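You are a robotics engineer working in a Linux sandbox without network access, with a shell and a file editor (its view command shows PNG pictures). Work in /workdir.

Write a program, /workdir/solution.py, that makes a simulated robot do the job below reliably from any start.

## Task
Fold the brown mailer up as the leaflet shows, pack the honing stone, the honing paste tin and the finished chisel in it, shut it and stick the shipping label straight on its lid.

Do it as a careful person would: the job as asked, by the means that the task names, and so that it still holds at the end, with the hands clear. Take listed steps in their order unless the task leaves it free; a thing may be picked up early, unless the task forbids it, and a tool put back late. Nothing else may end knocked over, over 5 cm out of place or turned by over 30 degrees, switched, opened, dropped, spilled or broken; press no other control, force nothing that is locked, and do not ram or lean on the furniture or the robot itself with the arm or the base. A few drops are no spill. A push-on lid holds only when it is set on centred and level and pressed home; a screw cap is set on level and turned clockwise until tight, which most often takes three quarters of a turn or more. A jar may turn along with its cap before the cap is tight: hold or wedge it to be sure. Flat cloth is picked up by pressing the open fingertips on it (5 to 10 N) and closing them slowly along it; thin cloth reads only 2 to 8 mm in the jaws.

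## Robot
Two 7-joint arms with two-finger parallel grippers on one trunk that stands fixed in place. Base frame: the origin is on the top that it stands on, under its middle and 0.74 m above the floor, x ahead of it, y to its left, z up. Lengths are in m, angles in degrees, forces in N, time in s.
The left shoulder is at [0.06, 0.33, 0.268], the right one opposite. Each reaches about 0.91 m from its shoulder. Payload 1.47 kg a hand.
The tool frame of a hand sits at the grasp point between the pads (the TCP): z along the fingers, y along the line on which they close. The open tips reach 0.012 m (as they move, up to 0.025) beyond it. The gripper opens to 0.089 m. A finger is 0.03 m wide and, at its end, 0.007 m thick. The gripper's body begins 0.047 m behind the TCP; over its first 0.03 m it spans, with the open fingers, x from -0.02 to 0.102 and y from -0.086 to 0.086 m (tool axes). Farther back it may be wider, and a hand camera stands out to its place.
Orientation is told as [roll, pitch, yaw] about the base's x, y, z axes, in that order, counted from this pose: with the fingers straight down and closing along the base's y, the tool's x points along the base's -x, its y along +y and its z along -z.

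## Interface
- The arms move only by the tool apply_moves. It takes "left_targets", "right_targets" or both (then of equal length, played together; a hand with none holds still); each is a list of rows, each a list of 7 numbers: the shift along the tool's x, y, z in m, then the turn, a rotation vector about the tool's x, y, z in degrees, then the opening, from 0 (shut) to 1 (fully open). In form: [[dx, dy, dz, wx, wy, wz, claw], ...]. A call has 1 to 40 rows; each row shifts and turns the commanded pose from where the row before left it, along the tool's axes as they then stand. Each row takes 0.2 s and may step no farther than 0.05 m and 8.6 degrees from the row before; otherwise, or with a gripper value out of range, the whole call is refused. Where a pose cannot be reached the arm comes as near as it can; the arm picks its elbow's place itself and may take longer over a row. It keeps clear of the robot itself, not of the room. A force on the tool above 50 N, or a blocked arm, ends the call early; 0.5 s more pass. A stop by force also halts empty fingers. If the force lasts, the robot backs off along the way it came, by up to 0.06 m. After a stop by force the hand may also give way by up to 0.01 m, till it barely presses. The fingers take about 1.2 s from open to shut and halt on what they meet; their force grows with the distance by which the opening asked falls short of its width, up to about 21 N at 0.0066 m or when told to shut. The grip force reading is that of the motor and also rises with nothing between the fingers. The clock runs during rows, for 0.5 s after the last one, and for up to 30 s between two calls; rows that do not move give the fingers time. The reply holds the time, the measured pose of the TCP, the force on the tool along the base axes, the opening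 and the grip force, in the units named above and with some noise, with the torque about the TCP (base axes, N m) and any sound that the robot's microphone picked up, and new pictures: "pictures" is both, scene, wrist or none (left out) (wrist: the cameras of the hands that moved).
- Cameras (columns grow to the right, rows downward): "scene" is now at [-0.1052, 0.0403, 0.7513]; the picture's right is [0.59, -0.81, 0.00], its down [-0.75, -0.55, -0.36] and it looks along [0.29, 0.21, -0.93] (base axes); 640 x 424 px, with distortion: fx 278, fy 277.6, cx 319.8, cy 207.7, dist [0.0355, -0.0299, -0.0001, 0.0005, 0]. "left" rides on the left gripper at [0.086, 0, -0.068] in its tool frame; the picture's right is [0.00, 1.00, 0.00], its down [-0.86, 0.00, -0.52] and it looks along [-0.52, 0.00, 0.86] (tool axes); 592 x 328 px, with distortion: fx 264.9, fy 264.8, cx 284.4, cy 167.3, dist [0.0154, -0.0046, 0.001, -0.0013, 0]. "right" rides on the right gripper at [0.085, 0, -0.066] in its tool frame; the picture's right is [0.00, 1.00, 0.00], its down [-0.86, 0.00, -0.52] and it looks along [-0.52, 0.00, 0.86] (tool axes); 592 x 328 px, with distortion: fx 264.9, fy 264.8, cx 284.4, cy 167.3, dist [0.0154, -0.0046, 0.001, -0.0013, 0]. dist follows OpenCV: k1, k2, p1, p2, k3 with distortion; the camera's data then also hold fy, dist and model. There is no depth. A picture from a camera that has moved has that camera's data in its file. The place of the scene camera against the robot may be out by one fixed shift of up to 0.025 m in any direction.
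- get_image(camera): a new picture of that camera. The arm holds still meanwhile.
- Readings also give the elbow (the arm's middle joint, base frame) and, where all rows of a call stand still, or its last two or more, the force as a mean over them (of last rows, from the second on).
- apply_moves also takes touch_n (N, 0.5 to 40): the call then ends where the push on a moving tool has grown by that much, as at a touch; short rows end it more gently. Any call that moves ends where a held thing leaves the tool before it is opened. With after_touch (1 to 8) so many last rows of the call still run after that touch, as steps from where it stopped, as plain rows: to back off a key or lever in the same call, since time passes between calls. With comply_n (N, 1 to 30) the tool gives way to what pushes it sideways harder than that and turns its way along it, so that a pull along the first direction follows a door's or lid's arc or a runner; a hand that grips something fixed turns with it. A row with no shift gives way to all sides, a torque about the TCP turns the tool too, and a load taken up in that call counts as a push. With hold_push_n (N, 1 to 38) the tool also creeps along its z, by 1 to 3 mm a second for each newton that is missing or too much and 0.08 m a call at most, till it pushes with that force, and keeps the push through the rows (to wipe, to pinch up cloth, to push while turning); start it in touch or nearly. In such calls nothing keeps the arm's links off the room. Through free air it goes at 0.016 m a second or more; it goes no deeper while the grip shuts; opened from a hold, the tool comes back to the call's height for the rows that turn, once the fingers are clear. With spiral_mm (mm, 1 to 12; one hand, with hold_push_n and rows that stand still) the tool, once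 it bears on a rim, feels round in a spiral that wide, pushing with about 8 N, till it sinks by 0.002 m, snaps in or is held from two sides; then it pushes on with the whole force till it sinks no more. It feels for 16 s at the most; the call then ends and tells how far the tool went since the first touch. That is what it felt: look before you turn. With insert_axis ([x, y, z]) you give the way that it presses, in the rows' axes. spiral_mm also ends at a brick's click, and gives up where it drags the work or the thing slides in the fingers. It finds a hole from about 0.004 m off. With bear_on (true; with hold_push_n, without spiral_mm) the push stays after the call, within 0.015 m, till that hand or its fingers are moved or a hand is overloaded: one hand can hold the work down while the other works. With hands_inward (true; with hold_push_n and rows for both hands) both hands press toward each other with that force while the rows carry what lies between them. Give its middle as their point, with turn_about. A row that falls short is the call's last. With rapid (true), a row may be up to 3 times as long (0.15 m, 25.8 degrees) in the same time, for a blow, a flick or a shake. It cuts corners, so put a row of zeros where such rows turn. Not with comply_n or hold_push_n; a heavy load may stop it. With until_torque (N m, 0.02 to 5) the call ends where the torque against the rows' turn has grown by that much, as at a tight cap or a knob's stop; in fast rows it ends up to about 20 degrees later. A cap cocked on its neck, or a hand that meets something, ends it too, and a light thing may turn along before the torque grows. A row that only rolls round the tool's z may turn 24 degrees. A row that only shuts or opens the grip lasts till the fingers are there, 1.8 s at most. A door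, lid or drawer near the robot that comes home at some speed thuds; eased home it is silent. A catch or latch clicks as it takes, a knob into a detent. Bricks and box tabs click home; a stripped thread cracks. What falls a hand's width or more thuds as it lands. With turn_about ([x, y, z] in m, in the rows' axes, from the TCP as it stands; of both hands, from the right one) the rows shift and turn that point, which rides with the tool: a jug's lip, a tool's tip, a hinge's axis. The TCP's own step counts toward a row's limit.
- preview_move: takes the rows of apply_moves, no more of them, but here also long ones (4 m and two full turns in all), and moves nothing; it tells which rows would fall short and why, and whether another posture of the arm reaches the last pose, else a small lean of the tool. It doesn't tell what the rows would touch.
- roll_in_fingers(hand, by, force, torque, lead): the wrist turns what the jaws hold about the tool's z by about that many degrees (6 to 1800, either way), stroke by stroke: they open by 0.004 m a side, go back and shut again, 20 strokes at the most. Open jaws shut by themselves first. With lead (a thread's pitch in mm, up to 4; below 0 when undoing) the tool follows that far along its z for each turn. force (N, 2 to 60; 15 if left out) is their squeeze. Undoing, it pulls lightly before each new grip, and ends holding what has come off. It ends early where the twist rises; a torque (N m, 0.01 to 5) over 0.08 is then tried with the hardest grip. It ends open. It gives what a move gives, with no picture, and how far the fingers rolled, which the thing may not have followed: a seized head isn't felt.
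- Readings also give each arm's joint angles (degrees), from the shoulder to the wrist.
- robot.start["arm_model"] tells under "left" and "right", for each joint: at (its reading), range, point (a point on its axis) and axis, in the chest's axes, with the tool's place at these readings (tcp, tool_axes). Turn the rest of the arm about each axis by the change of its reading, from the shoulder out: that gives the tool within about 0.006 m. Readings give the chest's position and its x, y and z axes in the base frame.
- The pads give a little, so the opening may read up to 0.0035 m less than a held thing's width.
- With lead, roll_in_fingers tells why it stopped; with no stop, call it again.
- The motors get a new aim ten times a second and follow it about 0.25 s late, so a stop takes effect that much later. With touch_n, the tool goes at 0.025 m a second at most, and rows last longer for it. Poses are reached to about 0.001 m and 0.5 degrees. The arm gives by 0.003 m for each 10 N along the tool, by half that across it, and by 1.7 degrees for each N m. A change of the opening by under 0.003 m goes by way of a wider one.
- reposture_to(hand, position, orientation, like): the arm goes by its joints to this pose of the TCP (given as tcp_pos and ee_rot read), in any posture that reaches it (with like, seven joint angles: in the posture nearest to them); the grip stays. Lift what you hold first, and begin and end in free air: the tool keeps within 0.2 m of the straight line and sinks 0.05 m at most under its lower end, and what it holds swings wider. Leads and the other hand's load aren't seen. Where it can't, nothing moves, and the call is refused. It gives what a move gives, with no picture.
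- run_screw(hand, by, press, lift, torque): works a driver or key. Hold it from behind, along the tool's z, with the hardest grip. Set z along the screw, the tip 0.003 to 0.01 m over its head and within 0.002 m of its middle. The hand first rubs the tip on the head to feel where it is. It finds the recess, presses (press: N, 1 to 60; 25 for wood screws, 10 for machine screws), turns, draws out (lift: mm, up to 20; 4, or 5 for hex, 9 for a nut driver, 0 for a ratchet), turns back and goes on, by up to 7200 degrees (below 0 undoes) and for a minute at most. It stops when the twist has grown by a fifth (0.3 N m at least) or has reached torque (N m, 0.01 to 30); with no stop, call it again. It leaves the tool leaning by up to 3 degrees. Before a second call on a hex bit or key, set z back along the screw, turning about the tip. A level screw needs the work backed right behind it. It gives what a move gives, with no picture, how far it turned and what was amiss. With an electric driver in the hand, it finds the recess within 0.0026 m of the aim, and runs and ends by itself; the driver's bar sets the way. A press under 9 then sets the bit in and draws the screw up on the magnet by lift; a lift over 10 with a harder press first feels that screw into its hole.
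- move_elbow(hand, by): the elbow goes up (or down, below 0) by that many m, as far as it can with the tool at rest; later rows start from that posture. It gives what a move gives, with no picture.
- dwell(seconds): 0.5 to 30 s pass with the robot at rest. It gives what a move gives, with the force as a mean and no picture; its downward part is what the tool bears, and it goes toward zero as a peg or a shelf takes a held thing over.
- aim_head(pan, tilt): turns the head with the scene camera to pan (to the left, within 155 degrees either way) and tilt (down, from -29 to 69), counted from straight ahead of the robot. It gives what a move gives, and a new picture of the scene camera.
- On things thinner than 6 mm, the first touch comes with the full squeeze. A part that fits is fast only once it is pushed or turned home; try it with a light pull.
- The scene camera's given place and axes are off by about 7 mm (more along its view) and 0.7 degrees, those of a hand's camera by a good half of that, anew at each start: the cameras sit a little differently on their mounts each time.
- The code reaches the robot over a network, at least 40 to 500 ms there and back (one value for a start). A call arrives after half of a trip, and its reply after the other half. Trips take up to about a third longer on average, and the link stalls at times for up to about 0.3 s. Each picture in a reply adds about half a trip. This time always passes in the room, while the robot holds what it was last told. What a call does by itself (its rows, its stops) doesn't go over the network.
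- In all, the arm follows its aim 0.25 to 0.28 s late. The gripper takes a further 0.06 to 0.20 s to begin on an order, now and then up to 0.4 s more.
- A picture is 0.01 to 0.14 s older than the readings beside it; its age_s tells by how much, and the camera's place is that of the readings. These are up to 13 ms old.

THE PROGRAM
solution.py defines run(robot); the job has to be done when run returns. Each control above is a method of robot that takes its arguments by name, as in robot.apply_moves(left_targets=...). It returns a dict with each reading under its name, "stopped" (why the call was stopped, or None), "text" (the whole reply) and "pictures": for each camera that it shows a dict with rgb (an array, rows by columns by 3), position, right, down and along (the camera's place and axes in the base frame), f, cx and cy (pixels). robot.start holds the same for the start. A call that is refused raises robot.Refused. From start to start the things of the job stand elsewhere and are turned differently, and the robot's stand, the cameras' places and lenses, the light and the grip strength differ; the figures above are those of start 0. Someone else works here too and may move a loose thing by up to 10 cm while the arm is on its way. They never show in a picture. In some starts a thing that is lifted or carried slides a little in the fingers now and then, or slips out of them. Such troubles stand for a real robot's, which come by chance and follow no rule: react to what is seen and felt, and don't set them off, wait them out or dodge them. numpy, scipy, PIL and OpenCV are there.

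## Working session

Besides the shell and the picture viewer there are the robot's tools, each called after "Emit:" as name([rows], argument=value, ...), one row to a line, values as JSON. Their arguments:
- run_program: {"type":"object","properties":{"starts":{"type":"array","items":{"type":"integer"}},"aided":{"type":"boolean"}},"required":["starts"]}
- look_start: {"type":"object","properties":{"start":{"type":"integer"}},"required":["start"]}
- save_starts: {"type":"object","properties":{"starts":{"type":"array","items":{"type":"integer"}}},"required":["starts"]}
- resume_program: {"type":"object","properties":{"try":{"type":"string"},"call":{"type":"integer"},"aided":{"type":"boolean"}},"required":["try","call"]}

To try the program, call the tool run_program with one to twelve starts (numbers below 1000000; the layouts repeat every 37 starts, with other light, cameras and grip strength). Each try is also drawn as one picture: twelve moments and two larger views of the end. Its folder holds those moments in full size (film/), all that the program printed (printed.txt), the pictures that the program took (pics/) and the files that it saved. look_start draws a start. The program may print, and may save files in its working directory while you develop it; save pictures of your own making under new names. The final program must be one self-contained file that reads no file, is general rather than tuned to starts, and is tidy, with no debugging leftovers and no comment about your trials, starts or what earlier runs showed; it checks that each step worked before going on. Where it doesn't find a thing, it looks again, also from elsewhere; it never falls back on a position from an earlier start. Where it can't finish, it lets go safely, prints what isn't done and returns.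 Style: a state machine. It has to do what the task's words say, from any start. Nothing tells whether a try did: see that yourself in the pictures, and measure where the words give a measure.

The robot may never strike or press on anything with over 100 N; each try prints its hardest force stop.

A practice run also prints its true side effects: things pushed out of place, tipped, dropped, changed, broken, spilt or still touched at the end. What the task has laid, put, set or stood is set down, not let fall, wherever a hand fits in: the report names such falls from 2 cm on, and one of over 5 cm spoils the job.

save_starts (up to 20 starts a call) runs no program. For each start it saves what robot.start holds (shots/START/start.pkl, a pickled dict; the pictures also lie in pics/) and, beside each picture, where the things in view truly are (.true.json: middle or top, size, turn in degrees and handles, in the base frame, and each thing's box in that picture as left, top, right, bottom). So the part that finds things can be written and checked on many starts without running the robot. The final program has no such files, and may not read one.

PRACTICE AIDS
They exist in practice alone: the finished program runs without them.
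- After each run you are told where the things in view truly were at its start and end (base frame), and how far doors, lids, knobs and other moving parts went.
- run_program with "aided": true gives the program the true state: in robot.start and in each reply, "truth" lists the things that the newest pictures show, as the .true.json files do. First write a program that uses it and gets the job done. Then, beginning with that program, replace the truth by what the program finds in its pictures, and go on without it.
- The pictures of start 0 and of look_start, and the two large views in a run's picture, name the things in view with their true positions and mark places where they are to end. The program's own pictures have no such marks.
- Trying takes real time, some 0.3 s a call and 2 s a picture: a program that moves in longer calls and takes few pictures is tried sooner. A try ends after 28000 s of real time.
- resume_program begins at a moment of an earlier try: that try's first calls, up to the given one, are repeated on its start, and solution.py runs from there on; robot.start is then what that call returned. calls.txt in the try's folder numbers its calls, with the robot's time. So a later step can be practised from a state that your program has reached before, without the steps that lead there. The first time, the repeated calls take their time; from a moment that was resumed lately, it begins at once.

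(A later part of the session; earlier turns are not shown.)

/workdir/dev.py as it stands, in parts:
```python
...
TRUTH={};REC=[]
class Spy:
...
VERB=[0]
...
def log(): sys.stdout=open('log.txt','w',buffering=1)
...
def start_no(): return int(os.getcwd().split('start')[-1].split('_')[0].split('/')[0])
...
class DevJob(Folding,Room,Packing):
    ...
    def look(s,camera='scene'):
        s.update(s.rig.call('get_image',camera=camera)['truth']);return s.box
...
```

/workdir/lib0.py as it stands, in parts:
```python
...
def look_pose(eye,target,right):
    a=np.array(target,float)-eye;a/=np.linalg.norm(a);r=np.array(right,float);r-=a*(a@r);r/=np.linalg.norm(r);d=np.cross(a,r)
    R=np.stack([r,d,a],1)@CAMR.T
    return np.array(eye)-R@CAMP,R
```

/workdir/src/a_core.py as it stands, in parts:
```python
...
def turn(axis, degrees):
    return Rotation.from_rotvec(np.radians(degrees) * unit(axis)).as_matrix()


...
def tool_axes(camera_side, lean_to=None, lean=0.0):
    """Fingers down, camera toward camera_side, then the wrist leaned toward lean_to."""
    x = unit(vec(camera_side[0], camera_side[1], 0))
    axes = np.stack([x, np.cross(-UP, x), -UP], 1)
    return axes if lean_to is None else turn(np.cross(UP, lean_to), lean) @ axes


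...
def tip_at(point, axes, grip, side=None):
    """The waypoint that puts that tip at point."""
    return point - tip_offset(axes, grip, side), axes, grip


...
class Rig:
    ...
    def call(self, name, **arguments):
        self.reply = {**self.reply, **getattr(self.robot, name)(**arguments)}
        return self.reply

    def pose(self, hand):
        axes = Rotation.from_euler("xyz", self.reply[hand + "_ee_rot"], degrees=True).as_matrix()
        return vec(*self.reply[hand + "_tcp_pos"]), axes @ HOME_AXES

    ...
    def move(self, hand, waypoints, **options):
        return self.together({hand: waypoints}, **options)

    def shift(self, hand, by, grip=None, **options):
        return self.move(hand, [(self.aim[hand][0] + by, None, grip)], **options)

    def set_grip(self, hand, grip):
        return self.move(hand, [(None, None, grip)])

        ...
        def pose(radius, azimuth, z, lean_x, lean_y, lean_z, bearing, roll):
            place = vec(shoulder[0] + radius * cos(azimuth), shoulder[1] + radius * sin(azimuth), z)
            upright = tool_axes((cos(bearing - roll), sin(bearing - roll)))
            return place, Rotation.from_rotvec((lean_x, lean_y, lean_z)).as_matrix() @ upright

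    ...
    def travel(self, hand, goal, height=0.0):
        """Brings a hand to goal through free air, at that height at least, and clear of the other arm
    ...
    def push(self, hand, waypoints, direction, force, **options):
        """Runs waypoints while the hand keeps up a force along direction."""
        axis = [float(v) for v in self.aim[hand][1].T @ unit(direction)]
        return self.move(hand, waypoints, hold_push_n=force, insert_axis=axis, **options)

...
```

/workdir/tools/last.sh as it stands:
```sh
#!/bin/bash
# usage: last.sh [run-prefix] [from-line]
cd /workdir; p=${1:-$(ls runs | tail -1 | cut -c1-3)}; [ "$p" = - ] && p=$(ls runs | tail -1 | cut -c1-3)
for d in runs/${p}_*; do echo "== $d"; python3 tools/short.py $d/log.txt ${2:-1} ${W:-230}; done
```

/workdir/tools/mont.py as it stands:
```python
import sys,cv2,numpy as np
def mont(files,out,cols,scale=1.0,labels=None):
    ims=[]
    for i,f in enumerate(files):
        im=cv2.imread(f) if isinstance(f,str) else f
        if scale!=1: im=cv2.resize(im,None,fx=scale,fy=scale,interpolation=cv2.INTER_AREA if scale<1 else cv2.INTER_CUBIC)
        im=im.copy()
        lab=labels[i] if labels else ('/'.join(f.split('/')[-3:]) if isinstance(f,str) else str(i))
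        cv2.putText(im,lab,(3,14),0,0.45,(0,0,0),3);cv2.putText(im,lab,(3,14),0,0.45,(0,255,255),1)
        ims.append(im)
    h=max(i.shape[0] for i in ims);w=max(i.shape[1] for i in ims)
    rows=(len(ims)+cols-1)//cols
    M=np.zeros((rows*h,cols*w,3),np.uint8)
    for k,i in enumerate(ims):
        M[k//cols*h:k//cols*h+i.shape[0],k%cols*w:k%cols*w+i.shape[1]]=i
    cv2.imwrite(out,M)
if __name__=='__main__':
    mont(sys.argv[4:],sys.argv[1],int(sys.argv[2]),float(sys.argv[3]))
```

```bash
cd /workdir; for r in $(ls runs | tail -4 | cut -c1-3 | uniq); do tools/last.sh $r | grep -v "pic $" | cut -c1-130; done
```

```text
== runs/059_start0
[0.156 0.494 0.075] [ 0.9962 -0.0872 0. ]
#1 9s travel:285 l[266.4 501.9 167.7] w17.4 box(282 136 2 19 0) 
#2 10s travel:285 l[264.5 501.4 106.1] 
#3 12s l[216.9 505.7 79] 
#4 14s set_grip:233 l[217 505.7 79.5] w0.1 
#5 17s l[192.4 507.8 114.4] F2.1,-0.9,3.9 
 label [0.153,0.494,0.09] 85.0 0 [0.074,0.106] feeder [0.123,0.497,0.038]
#7 19s l[192.5 507.8 114.3] F-1.3,-2.7,-2.4 
#8 21s l[192.4 507.5 114.6] F-1.4,0.9,-12 
#9 22s l[191.9 507.4 116.2] F-4.1,-0.4,-14 
#10 24s l[192.5 506.4 116.9] F-4.3,0.2,-14 
#11 25s l[192.9 507 118.7] F-4.6,-0.4,-14 
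#12 27s l[193.8 506.4 121.3] F-6,-0.9,-14 
 label [0.153,0.493,0.094] 84.0 2 [0.076,0.111] feeder [0.125,0.496,0.04]
35.96072053909302
== runs/059_start29
[0.283 0.229 0.075] [0.9962 0.0872 0. ]
#1 6s travel<park:300 l[360.3 479.9 241.2] w88.9 box(263 -106 2 -29 0) 
#2 14s travel<hold_down:21 r[378.4 104.3 168.7] w0.1 
#3 17s travel<hold_down:21 r[204.8 211 112.9] 
#4 18s press<hold_down:22 r[203.7 209.3 103.7] row 4 (right hand): touch
#5 19s push<press:312 r[203.5 209.1 103.2] F-3.1,-16,30 
#6 20s push<press:316 r[203.1 208.4 103.3] F-1.3,-1.6,29 
#7 22s push<press:316 
#8 26s travel:285 l[393.3 238.7 108] w17.4 
#9 28s l[342.8 232.7 80.3] 
#10 29s set_grip:233 l[342.7 232.7 79.7] w0.3 
#11 32s l[330.2 232.1 106.7] F0.3,-0.7,-3.1 
 label [0.28,0.23,0.087] 95.0 0 [0.074,0.1] feeder [0.25,0.227,0.038]
#13 34s l[330.4 232.1 106.7] F-1.9,-1.6,-6 
#14 35s l[330.4 232.1 106.8] F-6,0.1,-11 
#15 36s l[330.6 232.1 106.6] F-8,-3.4,-12 
#16 37s l[330.5 232.1 106.9] F-8,-3.6,-18 
#17 38s l[330.6 232.1 107.1] F-11,-4.5,-23 w1.0 
#18 39s l[330.9 232.9 108] F-11,-3.3,-24 w0.4 
#19 40s l[332.3 232.8 108.9] F-14,-2.0,-24 r[203.5 208.6 103.3] F-0.2,-1.6,30 
#20 42s l[333.3 233.3 110.9] F-14,-2.0,-24 
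#21 43s l[334.8 233.3 113] F-15,-1.7,-22 r[203.9 208.4 103.3] F0.5,0.5,29 
#22 44s l[336.2 233.8 114.8] F-16,-3.1,-22 
#23 45s l[337.1 233.9 117.3] F-17,-2.8,-21 
#24 46s l[351.9 235.1 128.7] row 2 (left hand): the held thing left the tool
#25 47s l[349.9 234.1 126] 
 label [0.284,0.23,0.075] 95.0 0 [0.074,0.076] feeder [0.251,0.227,0.038]
59.4384388923645
== runs/059_start33
[0.162 0.565 0.075] [ 0.9455 -0.3256 0. ]
#1 9s travel:285 l[265.6 529 106.9] w17.7 box(321 116 2 0 0) 
#2 11s l[220 545.7 79.2] 
#3 12s set_grip:233 l[220 545.7 79.4] F-1.0,0.4,1.8 w0.3 
#4 15s l[220 545.7 79.2] F3.6,-1.8,4.0 
 label [0.162,0.565,0.076] 71.0 0 [0.074,0.078] feeder [0.131,0.576,0.038]
#6 16s l[220 545.8 79.1] F0.9,-0.3,3.5 
#7 17s l[220 545.8 79] F-4.4,1.5,3.1 
#8 19s l[220 545.7 79] F-8,1.6,1.8 
#9 20s l[220.1 545.7 79.3] F-11,4.2,-0.2 
#10 21s l[221.1 545.2 78.9] F-14,7,-0.6 
 label [0.163,0.565,0.076] 71.0 1 [0.074,0.078] feeder [0.132,0.576,0.038]
29.902133464813232
== runs/059_start4
[0.161 0.479 0.075] [ 0.9336 -0.3584 0. ]
#1 9s travel:285 l[276 475.2 107.1] w17.9 box(258 138 2 -19 0) 
#2 11s l[229.4 491.1 79.7] 
#3 12s set_grip:233 l[229.6 491 79.5] w0.4 
#4 15s l[207 499.4 114.4] F0.0,-0.6,1.9 
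 label [0.155,0.479,0.09] 69.0 0 [0.074,0.106] feeder [0.131,0.491,0.038]
#6 17s l[207.1 499.3 114.3] F-2.6,-1.4,-2.4 
#7 18s l[206.9 499.3 114.5] F-2.1,0.1,-10 
#8 19s l[210.8 500.2 119.8] F0.3,-0.6,1.7 
#9 21s l[210.9 498.7 122.2] 
#10 22s l[210.9 498.4 124.8] 
#11 23s l[212.2 497.7 126.7] 
#12 25s l[213.6 497.2 128.8] 
#13 26s l[214.2 497.5 131.2] 
#14 27s l[215.1 496.5 133.3] 
#15 29s l[215.7 496.6 135.7] 
#16 30s l[216.5 496.9 138.8] 
#17 31s l[217.7 496.1 140.8] F1.3,0.1,0.1 
 label [0.167,0.475,0.104] 69.0 28 [0.075,0.133] feeder [0.131,0.491,0.038]
40.985395669937134
```

```bash
cd /workdir
python3 tools/mont.py v/a.png 2 1.2 $(ls runs/059_start4/pics/*left.png | tail -2)
```

```text
(no output)
```

View /workdir/v/a.png

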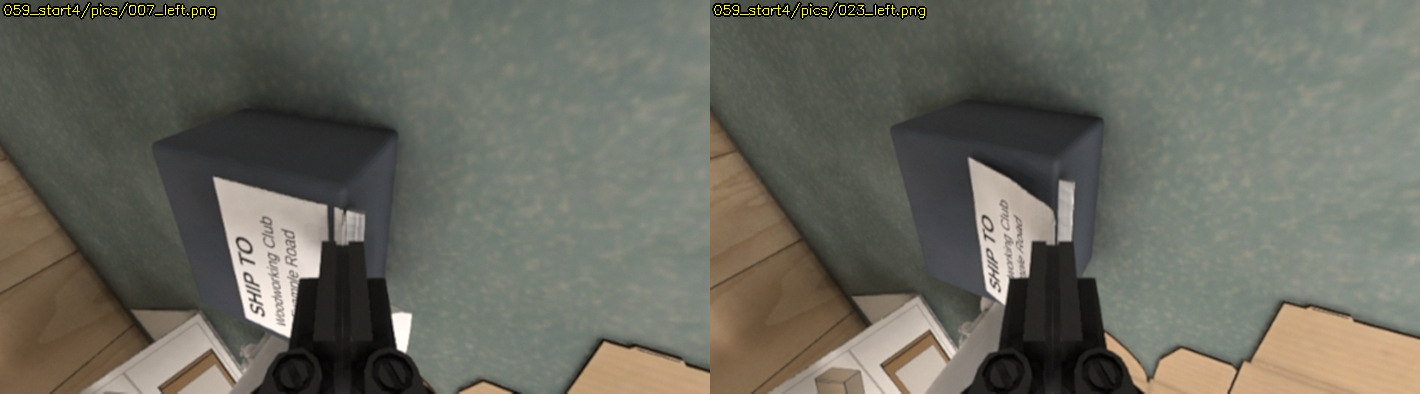

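```bash
cd /workdir; cat > solution.py <<'E'
import sys; sys.path.insert(0,'/workdir')
from dev import *
from lib0 import look_pose
def run(robot):
    log();rig=Rig(Spy(robot));rig.grip['left']=0
    def L(cam='left'): rig.call('get_image',camera=cam);t=TRUTH['shipping label'];print('   label',t['centre'],t['yaw'],t['tilt'],t['foot_top_z'],t['size'])
    f=vec(0.9336,-0.3584,0);s=np.cross(UP,f)
    try:
        for k in range(3): rig.shift('left',0.02*UP+0.003*f,step=0.004,touch_n=10);L()
        rig.move('left',[(vec(0.36,0.25,0.25),tool_axes(EY,EX,25))],step=0.02);L()
        p,R=look_pose(vec(0.33,-0.02,0.25),vec(0.33,0.22,0.18),-EX)
        rig.travel('right',(p,R,1));L('right');L('scene')
        rig.move('left',[tip_at(vec(0.35,0.25,0.22),tool_axes(EY,EX,85),0)],step=0.02);L();L('right');L('scene')
        rig.move('left',[tip_at(vec(0.35,0.25,0.22),tool_axes(EY,EX,0),0)],step=0.02);L();L('right');L('scene')
    except Failed as e: print('FAILED',e)
E
```

```text
(no output)
```

Emit:
resume_program(try="059_start4", call=17, aided=true)

```text
start 4: the program ran to its end; ended at 58 s after 19 calls; force stops 0; side effects: pk label is still touched; picture: runs/060_start4/film.png
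truly, at the start (base frame, m): brown mailer middle [0.258, 0.138, 0.002], turned 71.0 degrees; honing stone middle [0.129, -0.186, 0.009], turned 63.0 degrees; brown mailer inside top [0.255, 0.139, 0.003], turned 71.0 degrees; honing paste tin middle [0.324, -0.103, 0.009], turned 48.0 degrees; finished chisel middle [0.316, -0.329, 0.01], turned 97.0 degrees; shipping label middle [0.161, 0.479, 0.075], turned 69.0 degrees; brown mailer right front ear middle [0.388, 0.233, 0.002], turned to -0.0 degrees (shut 90.0, open 0.0); brown mailer right outer wall middle [0.304, 0.27, 0.002], turned to 0.0 degrees (shut 90.0, open 0.0); brown mailer right wall top middle [0.315, 0.303, 0.002], turned to 0.0 degrees (shut 90.0, open 0.0); brown mailer right inner wall middle [0.327, 0.335, 0.002], turned to 0.0 degrees (shut 90.0, open 0.0); brown mailer front wall middle [0.346, 0.107, 0.002], turned to 0.0 degrees (shut 90.0, open 0.0); brown mailer left front ear middle [0.302, -0.017, 0.002], turned to -0.0 degrees (shut 90.0, open 0.0); brown mailer right back ear middle [0.215, 0.293, 0.002], turned to 0.0 degrees (shut 90.0, open 0.0); brown mailer left inner wall middle [0.19, -0.06, 0.002], turned to 0.0 degrees (shut 90.0, open 0.0); brown mailer left wall top middle [0.201, -0.028, 0.002], turned to 0.0 degrees (shut 90.0, open 0.0); brown mailer back wall middle [0.17, 0.168, 0.002], turned to -0.0 degrees (shut 90.0, open 0.0)
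truly, at the end (base frame, m): brown mailer middle [0.258, 0.138, 0.002], turned 71.0 degrees; honing stone middle [0.129, -0.186, 0.009], turned 63.0 degrees; brown mailer inside top [0.255, 0.139, 0.003], turned 71.0 degrees; honing paste tin middle [0.324, -0.103, 0.009], turned 48.0 degrees; finished chisel middle [0.316, -0.329, 0.01], turned 97.0 degrees; shipping label middle [0.349, 0.214, 0.185], turned 90.0 degrees; brown mailer right front ear middle [0.388, 0.233, 0.002], turned to -0.0 degrees (shut 90.0, open 0.0); brown mailer right outer wall middle [0.304, 0.27, 0.002], turned to 0.0 degrees (shut 90.0, open 0.0); brown mailer right wall top middle [0.315, 0.303, 0.002], turned to 0.0 degrees (shut 90.0, open 0.0); brown mailer front wall middle [0.346, 0.107, 0.002], turned to 0.0 degrees (shut 90.0, open 0.0); brown mailer right inner wall middle [0.327, 0.335, 0.002], turned to 0.0 degrees (shut 90.0, open 0.0); brown mailer left front ear middle [0.302, -0.017, 0.002], turned to -0.0 degrees (shut 90.0, open 0.0); brown mailer right back ear middle [0.215, 0.293, 0.002], turned to 0.0 degrees (shut 90.0, open 0.0); brown mailer left outer wall middle [0.213, 0.005, 0.002], turned to 0.0 degrees (shut 90.0, open 0.0); brown mailer left wall top middle [0.201, -0.028, 0.002], turned to 0.0 degrees (shut 90.0, open 0.0); brown mailer back wall middle [0.17, 0.168, 0.002], turned to -0.0 degrees (shut 90.0, open 0.0)
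truly, parts that move: brown mailer right front ear turns from 90 (shut) to 0 (open) degrees: -0 at the start, -0 to -0 on the way, -0 at the end; brown mailer right outer wall turns from 90 (shut) to 0 (open) degrees: 0 at the start, 0 to 0 on the way, 0 at the end; brown mailer right wall top turns from 90 (shut) to 0 (open) degrees: 0 at the start, 0 to 0 on the way, 0 at the end; brown mailer right inner wall turns from 90 (shut) to 0 (open) degrees: 0 at the start, 0 to 0 on the way, 0 at the end; brown mailer front wall turns from 90 (shut) to 0 (open) degrees: 0 at the start, 0 to 0 on the way, 0 at the end; brown mailer left front ear turns from 90 (shut) to 0 (open) degrees: -0 at the start, -0 to -0 on the way, -0 at the end; brown mailer right back ear turns from 90 (shut) to 0 (open) degrees: 0 at the start, 0 to 0 on the way, 0 at the end; brown mailer left inner wall turns from 90 (shut) to 0 (open) degrees: 0 at the start, 0 to 0 on the way, 0 at the end
```

```bash
cd /workdir; tools/last.sh | grep -v "pic $" | cut -c1-130; d=$(ls -d runs/* | tail -1); python3 tools/mont.py v/a.png 3 0.9 $(ls $d/pics/*.png | tail -9)
```

```text
== runs/060_start4
#1 33s l[220.9 495.5 160.6] w0.6 box(258 138 2 -19 0) 
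 label [0.175,0.473,0.114] 70.0 47 [0.075,0.153] [0.1,0.1,0.0]
#3 35s l[222.4 494.2 179.8] 
 label [0.192,0.468,0.124] 72.0 72 [0.075,0.173] [0.1,0.1,0.0]
#5 37s l[225.7 493.5 200.3] 
 label [0.196,0.468,0.144] 72.0 72 [0.095,0.193] [0.1,0.1,0.0]
#7 41s l[358 248.9 251.1] 
 label [0.337,0.213,0.196] 93.0 71 [0.147,0.244] [0.1,0.1,0.0]
#9 50s travel:285 r[330.3 89.1 257.5] w88.7 
 label [0.337,0.214,0.195] 93.0 72 [0.147,0.244] [0.1,0.1,0.0]
 label [0.337,0.214,0.195] 93.0 72 [0.147,0.244] [0.1,0.1,0.0]
#12 53s l[374 250.2 222] 
 label [0.32,0.216,0.203] 93.0 31 [0.173,0.234] [0.1,0.1,0.0]
 label [0.32,0.216,0.203] 93.0 31 [0.173,0.234] [0.1,0.1,0.0]
 label [0.32,0.216,0.203] 93.0 31 [0.173,0.234] [0.1,0.1,0.0]
#16 57s l[348.7 249.8 244.5] 
 label [0.348,0.214,0.185] 90.0 89 [0.134,0.236] [0.1,0.1,0.0]
 label [0.349,0.214,0.185] 90.0 90 [0.134,0.236] [0.1,0.1,0.0]
 label [0.349,0.214,0.185] 90.0 90 [0.134,0.236] [0.1,0.1,0.0]
```

View /workdir/v/a.png

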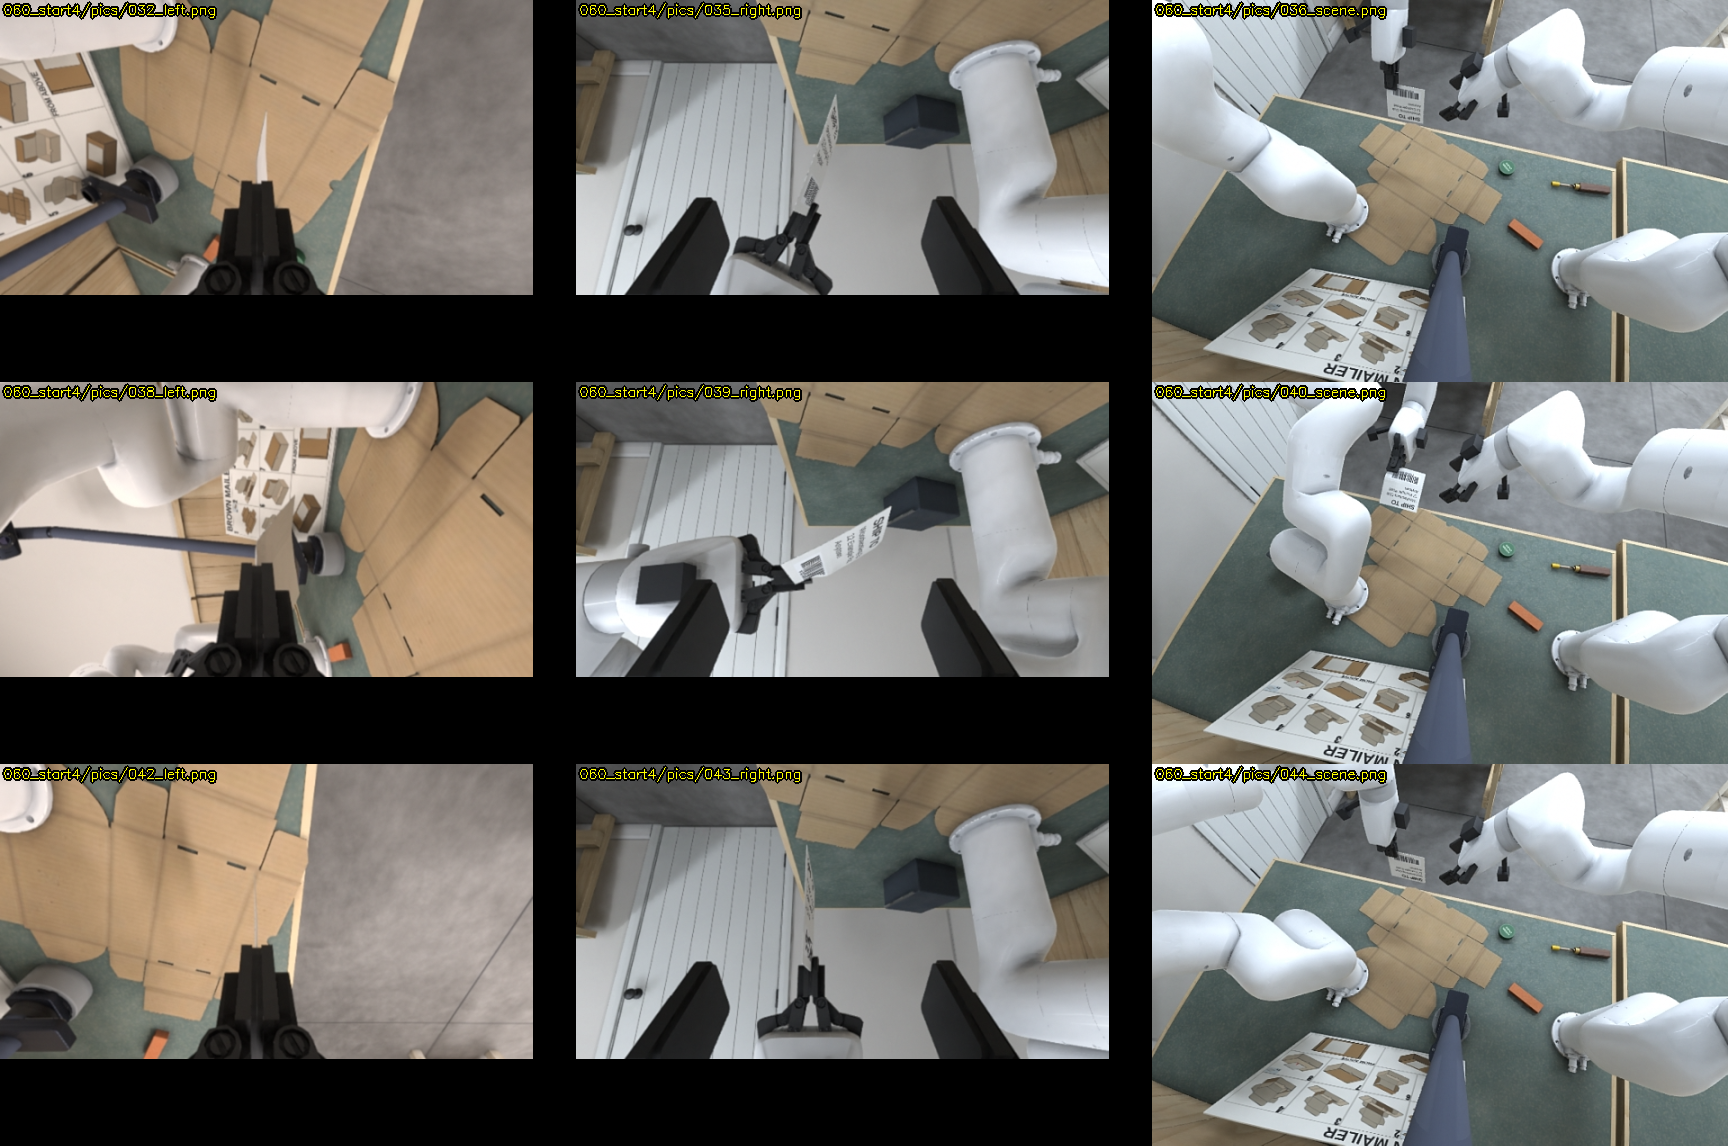

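```bash
cd /workdir
cat > solution.py <<'E'
import sys; sys.path.insert(0,'/workdir')
from dev import *
def run(robot):
    log();j=DevJob(Spy(robot));t0=time.time();rig=j.rig;n=start_no()
    def L(): j.look('left');t=TRUTH['shipping label'];print('   label',t['centre'],t['yaw'],t['tilt'],t['foot_top_z'],'feeder',TRUTH.get('label feeder',{}).get('centre'))
    try:
        c=vec(*j.label['centre']);f=turn(UP,j.label['yaw']-90)[:,0];s=np.cross(UP,f);c0=c
        y,a,inw={4:(.042,65,0),0:(.042,65,.6),33:(-.042,100,0),35:(.04,15,0)}[n];c=c+y*s
        R=tool_axes(s,f,85)
        rig.travel('left',tip_at(c+0.085*f+0.03*UP,R,0.2),0.2)
        rig.move('left',[tip_at(c+0.07*f+0.002*UP,R,0.2),tip_at(c+0.035*f+0.002*UP,R,0.2)],step=0.015)
        rig.set_grip('left',0)
        hinge=c+0.0167*f
        def at(a,r=0.0183): return tip_at(hinge+arc(f,a,r),tool_axes(s,f,min(85,90-a)),0)
        rig.move('left',[at(x) for x in np.linspace(5,a,9)]+STILL*2)
        p0=rig.pose('left')[0]
        if n==35:
            VERB[0]=1;p,R,g=at(a);o=c0+0.0167*s
            for r in (3,6,9,13,18,25):
                Q=turn(f,r);rig.move('left',[(o+Q@(p-o),Q@R)]+STILL*2)
            L();rig.shift('left',0.015*UP,step=0.003,touch_n=6)
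        else:
          for F in (4,6,8,10,12,14):
            rig.push('left',STILL*5,arc(f,a,1)-inw*s,F)
            if np.linalg.norm(rig.pose('left')[0]-p0)>0.006: break
        L()
    except Failed as e: print('FAILED',e)
E
```

```text
(no output)
```

Emit:
run_program(starts=[0,4,33,35], aided=true)

```text
start 0: the program ran to its end; ended at 24 s after 9 calls; force stops 0; side effects: pk label is still touched; picture: runs/061_start0/film.png
truly, at the start (base frame, m): brown mailer middle [0.282, 0.136, 0.002], turned 109.0 degrees; honing stone middle [0.139, -0.143, 0.009], turned 106.0 degrees; brown mailer inside top [0.278, 0.135, 0.003], turned 109.0 degrees; honing paste tin middle [0.318, -0.183, 0.009], turned 69.0 degrees; finished chisel middle [0.225, -0.176, 0.01], turned -77.0 degrees; shipping label middle [0.156, 0.494, 0.075], turned 85.0 degrees; brown mailer left front ear middle [0.411, 0.041, 0.002], turned to -0.0 degrees (shut 90.0, open 0.0); brown mailer left inner wall middle [0.35, -0.061, 0.002], turned to 0.0 degrees (shut 90.0, open 0.0); brown mailer left wall top middle [0.338, -0.029, 0.002], turned to 0.0 degrees (shut 90.0, open 0.0); brown mailer left outer wall middle [0.327, 0.004, 0.002], turned to 0.0 degrees (shut 90.0, open 0.0); brown mailer right front ear middle [0.325, 0.291, 0.002], turned to -0.0 degrees (shut 90.0, open 0.0); brown mailer front wall middle [0.369, 0.167, 0.002], turned to 0.0 degrees (shut 90.0, open 0.0); brown mailer right outer wall middle [0.236, 0.269, 0.002], turned to 0.0 degrees (shut 90.0, open 0.0); brown mailer left back ear middle [0.238, -0.019, 0.002], turned to 0.0 degrees (shut 90.0, open 0.0); brown mailer right wall top middle [0.225, 0.302, 0.002], turned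 to 0.0 degrees (shut 90.0, open 0.0); brown mailer right inner wall middle [0.214, 0.334, 0.002], turned to 0.0 degrees (shut 90.0, open 0.0)
truly, at the end (base frame, m): brown mailer middle [0.282, 0.136, 0.002], turned 109.0 degrees; honing stone middle [0.139, -0.143, 0.009], turned 106.0 degrees; brown mailer inside top [0.278, 0.135, 0.003], turned 109.0 degrees; honing paste tin middle [0.318, -0.183, 0.009], turned 69.0 degrees; finished chisel middle [0.225, -0.176, 0.01], turned -77.0 degrees; shipping label middle [0.16, 0.485, 0.097], turned 84.0 degrees; label feeder middle [0.123, 0.497, 0.038], turned 85.0 degrees; brown mailer right inner wall middle [0.214, 0.334, 0.002], turned to 0.0 degrees (shut 90.0, open 0.0); brown mailer right wall top middle [0.225, 0.302, 0.002], turned to 0.0 degrees (shut 90.0, open 0.0); brown mailer right outer wall middle [0.236, 0.269, 0.002], turned to 0.0 degrees (shut 90.0, open 0.0); brown mailer left front ear middle [0.411, 0.041, 0.002], turned to -0.0 degrees (shut 90.0, open 0.0); brown mailer left inner wall middle [0.35, -0.061, 0.002], turned to 0.0 degrees (shut 90.0, open 0.0); brown mailer left wall top middle [0.338, -0.029, 0.002], turned to 0.0 degrees (shut 90.0, open 0.0); brown mailer right back ear middle [0.152, 0.232, 0.002], turned to 0.0 degrees (shut 90.0, open 0.0); brown mailer left outer wall middle [0.327, 0.004, 0.002], turned to 0.0 degrees (shut 90.0, open 0.0); brown mailer left back ear middle [0.238, -0.019, 0.002], turned to 0.0 degrees (shut 90.0, open 0.0)
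truly, parts that move: brown mailer left front ear turns from 90 (shut) to 0 (open) degrees: -0 at the start, -0 to -0 on the way, -0 at the end; brown mailer left inner wall turns from 90 (shut) to 0 (open) degrees: 0 at the start, 0 to 0 on the way, 0 at the end; brown mailer left wall top turns from 90 (shut) to 0 (open) degrees: 0 at the start, 0 to 0 on the way, 0 at the end; brown mailer left outer wall turns from 90 (shut) to 0 (open) degrees: 0 at the start, 0 to 0 on the way, 0 at the end; brown mailer right front ear turns from 90 (shut) to 0 (open) degrees: -0 at the start, -0 to -0 on the way, -0 at the end; brown mailer front wall turns from 90 (shut) to 0 (open) degrees: 0 at the start, 0 to 0 on the way, 0 at the end; brown mailer right outer wall turns from 90 (shut) to 0 (open) degrees: 0 at the start, 0 to 0 on the way, 0 at the end; brown mailer left back ear turns from 90 (shut) to 0 (open) degrees: 0 at the start, 0 to 0 on the way, 0 at the end

start 4: the program ran to its end; ended at 19 s after 7 calls; force stops 0; side effects: pk label is still touched; picture: runs/061_start4/film.png
truly, at the start (base frame, m): brown mailer middle [0.258, 0.138, 0.002], turned 71.0 degrees; honing stone middle [0.129, -0.186, 0.009], turned 63.0 degrees; brown mailer inside top [0.255, 0.139, 0.003], turned 71.0 degrees; honing paste tin middle [0.324, -0.103, 0.009], turned 48.0 degrees; finished chisel middle [0.316, -0.329, 0.01], turned 97.0 degrees; shipping label middle [0.161, 0.479, 0.075], turned 69.0 degrees; brown mailer right front ear middle [0.388, 0.233, 0.002], turned to -0.0 degrees (shut 90.0, open 0.0); brown mailer right outer wall middle [0.304, 0.27, 0.002], turned to 0.0 degrees (shut 90.0, open 0.0); brown mailer right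 wall top middle [0.315, 0.303, 0.002], turned to 0.0 degrees (shut 90.0, open 0.0); brown mailer right inner wall middle [0.327, 0.335, 0.002], turned to 0.0 degrees (shut 90.0, open 0.0); brown mailer front wall middle [0.346, 0.107, 0.002], turned to 0.0 degrees (shut 90.0, open 0.0); brown mailer left front ear middle [0.302, -0.017, 0.002], turned to -0.0 degrees (shut 90.0, open 0.0); brown mailer right back ear middle [0.215, 0.293, 0.002], turned to 0.0 degrees (shut 90.0, open 0.0); brown mailer left inner wall middle [0.19, -0.06, 0.002], turned to 0.0 degrees (shut 90.0, open 0.0); brown mailer left wall top middle [0.201, -0.028, 0.002], turned to 0.0 degrees (shut 90.0, open 0.0); brown mailer back wall middle [0.17, 0.168, 0.002], turned to -0.0 degrees (shut 90.0, open 0.0)
truly, at the end (base frame, m): brown mailer middle [0.258, 0.138, 0.002], turned 71.0 degrees; honing stone middle [0.129, -0.186, 0.009], turned 63.0 degrees; brown mailer inside top [0.255, 0.139, 0.003], turned 71.0 degrees; honing paste tin middle [0.324, -0.103, 0.009], turned 48.0 degrees; finished chisel middle [0.316, -0.329, 0.01], turned 97.0 degrees; shipping label middle [0.159, 0.478, 0.095], turned 69.0 degrees; label feeder middle [0.131, 0.491, 0.038], turned 69.0 degrees; brown mailer right inner wall middle [0.327, 0.335, 0.002], turned to 0.0 degrees (shut 90.0, open 0.0); brown mailer right back ear middle [0.215, 0.293, 0.002], turned to 0.0 degrees (shut 90.0, open 0.0); brown mailer right lid wing middle [0.122, 0.312, 0.002], turned to 0.0 degrees (shut 90.0, open 0.0); brown mailer right wall top middle [0.315, 0.303, 0.002], turned to 0.0 degrees (shut 90.0, open 0.0); brown mailer right outer wall middle [0.304, 0.27, 0.002], turned to 0.0 degrees (shut 90.0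, open 0.0); brown mailer right front ear middle [0.388, 0.233, 0.002], turned to -0.0 degrees (shut 90.0, open 0.0); brown mailer lid middle [0.084, 0.198, 0.002], turned to -0.0 degrees (shut 90.0, open 0.0); brown mailer back wall middle [0.17, 0.168, 0.002], turned to -0.0 degrees (shut 90.0, open 0.0); brown mailer left front ear middle [0.302, -0.017, 0.002], turned to -0.0 degrees (shut 90.0, open 0.0)
truly, parts that move: brown mailer right front ear turns from 90 (shut) to 0 (open) degrees: -0 at the start, -0 to -0 on the way, -0 at the end; brown mailer right outer wall turns from 90 (shut) to 0 (open) degrees: 0 at the start, 0 to 0 on the way, 0 at the end; brown mailer right wall top turns from 90 (shut) to 0 (open) degrees: 0 at the start, 0 to 0 on the way, 0 at the end; brown mailer right inner wall turns from 90 (shut) to 0 (open) degrees: 0 at the start, 0 to 0 on the way, 0 at the end; brown mailer front wall turns from 90 (shut) to 0 (open) degrees: 0 at the start, 0 to 0 on the way, 0 at the end; brown mailer left front ear turns from 90 (shut) to 0 (open) degrees: -0 at the start, -0 to -0 on the way, -0 at the end; brown mailer right back ear turns from 90 (shut) to 0 (open) degrees: 0 at the start, 0 to 0 on the way, 0 at the end; brown mailer left inner wall turns from 90 (shut) to 0 (open) degrees: 0 at the start, 0 to 0 on the way, 0 at the end

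start 33: the program ran to its end; ended at 17 s after 4 calls; force stops 0; side effects: pk label is still touched; picture: runs/061_start33/film.png
truly, at the start (base frame, m): brown mailer middle [0.321, 0.116, 0.002], turned 90.0 degrees; honing stone middle [0.418, -0.334, 0.009], turned -102.0 degrees; brown mailer inside top [0.317, 0.116, 0.003], turned 90.0 degrees; honing paste tin middle [0.411, -0.218, 0.009], turned -25.0 degrees; finished chisel middle [0.256, -0.209, 0.01], turned -154.0 degrees; shipping label middle [0.162, 0.565, 0.075], turned 71.0 degrees; brown mailer right front ear middle [0.412, 0.248, 0.002], turned to -0.0 degrees (shut 90.0, open 0.0); brown mailer right outer wall middle [0.321, 0.256, 0.002], turned to 0.0 degrees (shut 90.0, open 0.0); brown mailer right wall top middle [0.321, 0.29, 0.002], turned to 0.0 degrees (shut 90.0, open 0.0); brown mailer left inner wall middle [0.32, -0.094, 0.002], turned to 0.0 degrees (shut 90.0, open 0.0); brown mailer right inner wall middle [0.321, 0.325, 0.002], turned to 0.0 degrees (shut 90.0, open 0.0); brown mailer front wall middle [0.413, 0.115, 0.002], turned to 0.0 degrees (shut 90.0, open 0.0); brown mailer left wall top middle [0.32, -0.059, 0.002], turned to 0.0 degrees (shut 90.0, open 0.0); brown mailer left front ear middle [0.412, -0.017, 0.002], turned to -0.0 degrees (shut 90.0, open 0.0); brown mailer right back ear middle [0.229, 0.248, 0.002], turned to 0.0 degrees (shut 90.0, open 0.0); brown mailer left outer wall middle [0.32, -0.024, 0.002], turned to 0.0 degrees (shut 90.0, open 0.0)
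truly, at the end (base frame, m): brown mailer middle [0.321, 0.116, 0.002], turned 90.0 degrees; honing stone middle [0.418, -0.334, 0.009], turned -102.0 degrees; brown mailer inside top [0.317, 0.116, 0.003], turned 90.0 degrees; honing paste tin middle [0.411, -0.218, 0.009], turned -25.0 degrees; finished chisel middle [0.256, -0.209, 0.01], turned -154.0 degrees; shipping label middle [0.162, 0.571, 0.092], turned 71.0 degrees; label feeder middle [0.131, 0.576, 0.038], turned 71.0 degrees; brown mailer right inner wall middle [0.321, 0.325, 0.002], turned to 0.0 degrees (shut 90.0, open 0.0); brown mailer right wall top middle [0.321, 0.29, 0.002], turned to 0.0 degrees (shut 90.0, open 0.0); brown mailer right back ear middle [0.229, 0.248, 0.002], turned to 0.0 degrees (shut 90.0, open 0.0); brown mailer right lid wing middle [0.135, 0.236, 0.002], turned to 0.0 degrees (shut 90.0, open 0.0); brown mailer left inner wall middle [0.32, -0.094, 0.002], turned to 0.0 degrees (shut 90.0, open 0.0); brown mailer left wall top middle [0.32, -0.059, 0.002], turned to 0.0 degrees (shut 90.0, open 0.0); brown mailer left front ear middle [0.412, -0.017, 0.002], turned to -0.0 degrees (shut 90.0, open 0.0); brown mailer right outer wall middle [0.321, 0.256, 0.002], turned to 0.0 degrees (shut 90.0, open 0.0); brown mailer left outer wall middle [0.32, -0.024, 0.002], turned to 0.0 degrees (shut 90.0, open 0.0)
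truly, parts that move: brown mailer right front ear turns from 90 (shut) to 0 (open) degrees: -0 at the start, -0 to -0 on the way, -0 at the end; brown mailer right outer wall turns from 90 (shut) to 0 (open) degrees: 0 at the start, 0 to 0 on the way, 0 at the end; brown mailer right wall top turns from 90 (shut) to 0 (open) degrees: 0 at the start, 0 to 0 on the way, 0 at the end; brown mailer left inner wall turns from 90 (shut) to 0 (open) degrees: 0 at the start, 0 to 0 on the way, 0 at the end; brown mailer right inner wall turns from 90 (shut) to 0 (open) degrees: 0 at the start, 0 to 0 on the way, 0 at the end; brown mailer front wall turns from 90 (shut) to 0 (open) degrees: 0 at the start, 0 to 0 on the way, 0 at the end; brown mailer left wall top turns from 90 (shut) to 0 (open) degrees: 0 at the start, 0 to 0 on the way, 0 at the end; brown mailer left front ear turns from 90 (shut) to 0 (open) degrees: -0 at the start, -0 to -0 on the way, -0 at the end

start 35: the program ran to its end; ended at 26 s after 14 calls; force stops 0; side effects: pk label is still touched; picture: runs/061_start35/film.png
truly, at the start (base frame, m): brown mailer middle [0.25, 0.04, 0.002], turned 93.0 degrees; honing stone middle [0.122, -0.199, 0.009], turned 148.0 degrees; brown mailer inside top [0.246, 0.04, 0.003], turned 93.0 degrees; honing paste tin middle [0.177, -0.296, 0.009], turned 143.0 degrees; finished chisel middle [0.231, -0.425, 0.01], turned -38.0 degrees; shipping label middle [0.285, 0.388, 0.075], turned 76.0 degrees; maple dowel middle [0.187, -0.772, 0.033], turned 90.0 degrees; maple dowel middle [0.187, -0.814, 0.033], turned 90.0 degrees; brown mailer front wall middle [0.343, 0.045, 0.002], turned to 0.0 degrees (shut 90.0, open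 0.0); brown mailer right front ear middle [0.335, 0.177, 0.002], turned to -0.0 degrees (shut 90.0, open 0.0); maple dowel middle [0.187, -0.856, 0.033], turned 90.0 degrees; dowel rack middle [0.187, -0.835, 0.011], turned 90.0 degrees; maple dowel middle [0.187, -0.898, 0.033], turned 90.0 degrees; brown mailer right outer wall middle [0.243, 0.18, 0.002], turned to 0.0 degrees (shut 90.0, open 0.0); brown mailer left front ear middle [0.349, -0.087, 0.002], turned to -0.0 degrees (shut 90.0, open 0.0); brown mailer right wall top middle [0.241, 0.214, 0.002], turned to 0.0 degrees (shut 90.0, open 0.0)
truly, at the end (base frame, m): brown mailer middle [0.25, 0.04, 0.002], turned 93.0 degrees; honing stone middle [0.122, -0.199, 0.009], turned 148.0 degrees; brown mailer inside top [0.246, 0.04, 0.003], turned 93.0 degrees; honing paste tin middle [0.177, -0.296, 0.009], turned 143.0 degrees; finished chisel middle [0.231, -0.425, 0.01], turned -38.0 degrees; shipping label middle [0.283, 0.388, 0.093], turned 75.0 degrees; label feeder middle [0.253, 0.396, 0.038], turned 76.0 degrees; brown mailer right inner wall middle [0.239, 0.249, 0.002], turned to 0.0 degrees (shut 90.0, open 0.0); brown mailer right wall top middle [0.241, 0.214, 0.002], turned to 0.0 degrees (shut 90.0, open 0.0); brown mailer right front ear middle [0.335, 0.177, 0.002], turned to -0.0 degrees (shut 90.0, open 0.0); brown mailer right outer wall middle [0.243, 0.18, 0.002], turned to 0.0 degrees (shut 90.0, open 0.0); maple dowel middle [0.187, -0.772, 0.033], turned 90.0 degrees; brown mailer right back ear middle [0.151, 0.167, 0.002], turned to 0.0 degrees (shut 90.0, open 0.0); maple dowel middle [0.187, -0.814, 0.033], turned 90.0 degrees; maple dowel middle [0.187, -0.856, 0.033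], turned 90.0 degrees; dowel rack middle [0.187, -0.835, 0.011], turned 90.0 degrees
truly, parts that move: brown mailer front wall turns from 90 (shut) to 0 (open) degrees: 0 at the start, 0 to 0 on the way, 0 at the end; brown mailer right front ear turns from 90 (shut) to 0 (open) degrees: -0 at the start, -0 to -0 on the way, -0 at the end; brown mailer right outer wall turns from 90 (shut) to 0 (open) degrees: 0 at the start, 0 to 0 on the way, 0 at the end; brown mailer left front ear turns from 90 (shut) to 0 (open) degrees: -0 at the start, -0 to -0 on the way, -0 at the end; brown mailer right wall top turns from 90 (shut) to 0 (open) degrees: 0 at the start, 0 to 0 on the way, 0 at the end; brown mailer right inner wall turns from 90 (shut) to 0 (open) degrees: 0 at the start, 0 to 0 on the way, 0 at the end; brown mailer right back ear turns from 90 (shut) to 0 (open) degrees: 0 at the start, 0 to 0 on the way, 0 at the end
```

```bash
cd /workdir; tools/last.sh - 3 | grep -v "pic $" | cut -c1-130
```

```text
== runs/061_start0
#3 12s l[219.4 530.6 79] 
#4 14s set_grip:233 l[219.5 530.6 79.1] F0.5,0.3,1.7 w0.5 
#5 17s l[194.7 532.8 114.3] F0.9,-0.3,4.6 
#6 19s push:305 l[194.5 532.6 114.9] F-0.9,4.2,-2.5 
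#7 21s push:305 l[195.6 529.1 117.8] 
#8 23s push:305 l[200.5 523 128] 
 label [0.16,0.485,0.097] 84.0 17 [0.075,0.12] feeder [0.123,0.497,0.038]
== runs/061_start33
#3 12s set_grip:233 l[205.9 505.4 79.5] w0.7 
#4 17s l[163.5 519.6 119.9] F0.6,0.6,-2.1 the left forearm leant on something,up to 126 N | stops so far: 1 | row 17 (left hand): 
FAILED a move ended early: row 17 (left hand): the arm was blocked
== runs/061_start35
#3 12s l[352.4 412.8 78.3] 
#4 13s set_grip:233 l[352.5 412.9 79] F-0.9,-0.7,2.4 w0.5 
#5 16s l[351.3 413.2 86.4] F1.6,0.6,3.8 
#6 17s l[350.8 412.8 87.6] F2.1,1.8,3.2 T=[-0.02,0.12,-0.12] q=[ 42 59 -52 103 6 107 52] 
#7 19s l[350.9 412.3 88.6] F0.4,-0.7,3.4 T=[-0.03,0.15,0.04] q=[ 44 60 -54 103 7 107 54] 
#8 20s l[350.6 411.5 89.8] F0.1,-0.7,4.1 T=[-0.05,0.2,0.07] q=[ 45 61 -54 103 7 107 56] 
#9 21s l[350.5 410.3 91.3] F0.9,-0.9,4.5 T=[-0.04,0.25,0.07] q=[ 47 61 -56 104 7 106 59] 
#10 23s l[350.2 409 93.4] F0.2,-1.2,4.4 T=[-0.08,0.12,0.14] q=[ 49 62 -57 104 7 106 63] 
#11 24s l[349.5 406.8 95.4] F1.4,-1.5,5 T=[-0.07,0.13,0.29] q=[ 51 63 -58 105 7 106 69] 
 label [0.284,0.387,0.086] 76.0 0 [0.074,0.097] feeder [0.253,0.396,0.038]
#13 26s l[349 406.4 109.2] T=[-0.01,-0.01,-0.03] q=[ 52 62 -59 105 6 107 68] 
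 label [0.283,0.388,0.093] 75.0 16 [0.075,0.111] feeder [0.253,0.396,0.038]
== runs/061_start4
#3 12s set_grip:233 l[231.5 497 79.7] w0.6 
#4 15s l[208.7 505.9 114.4] 
#5 17s push:305 l[208.7 505.9 115.3] F-0.9,-1.7,0.2 
#6 19s push:305 l[213 504.9 122.6] 
 label [0.159,0.478,0.095] 69.0 13 [0.075,0.114] feeder [0.131,0.491,0.038]
```

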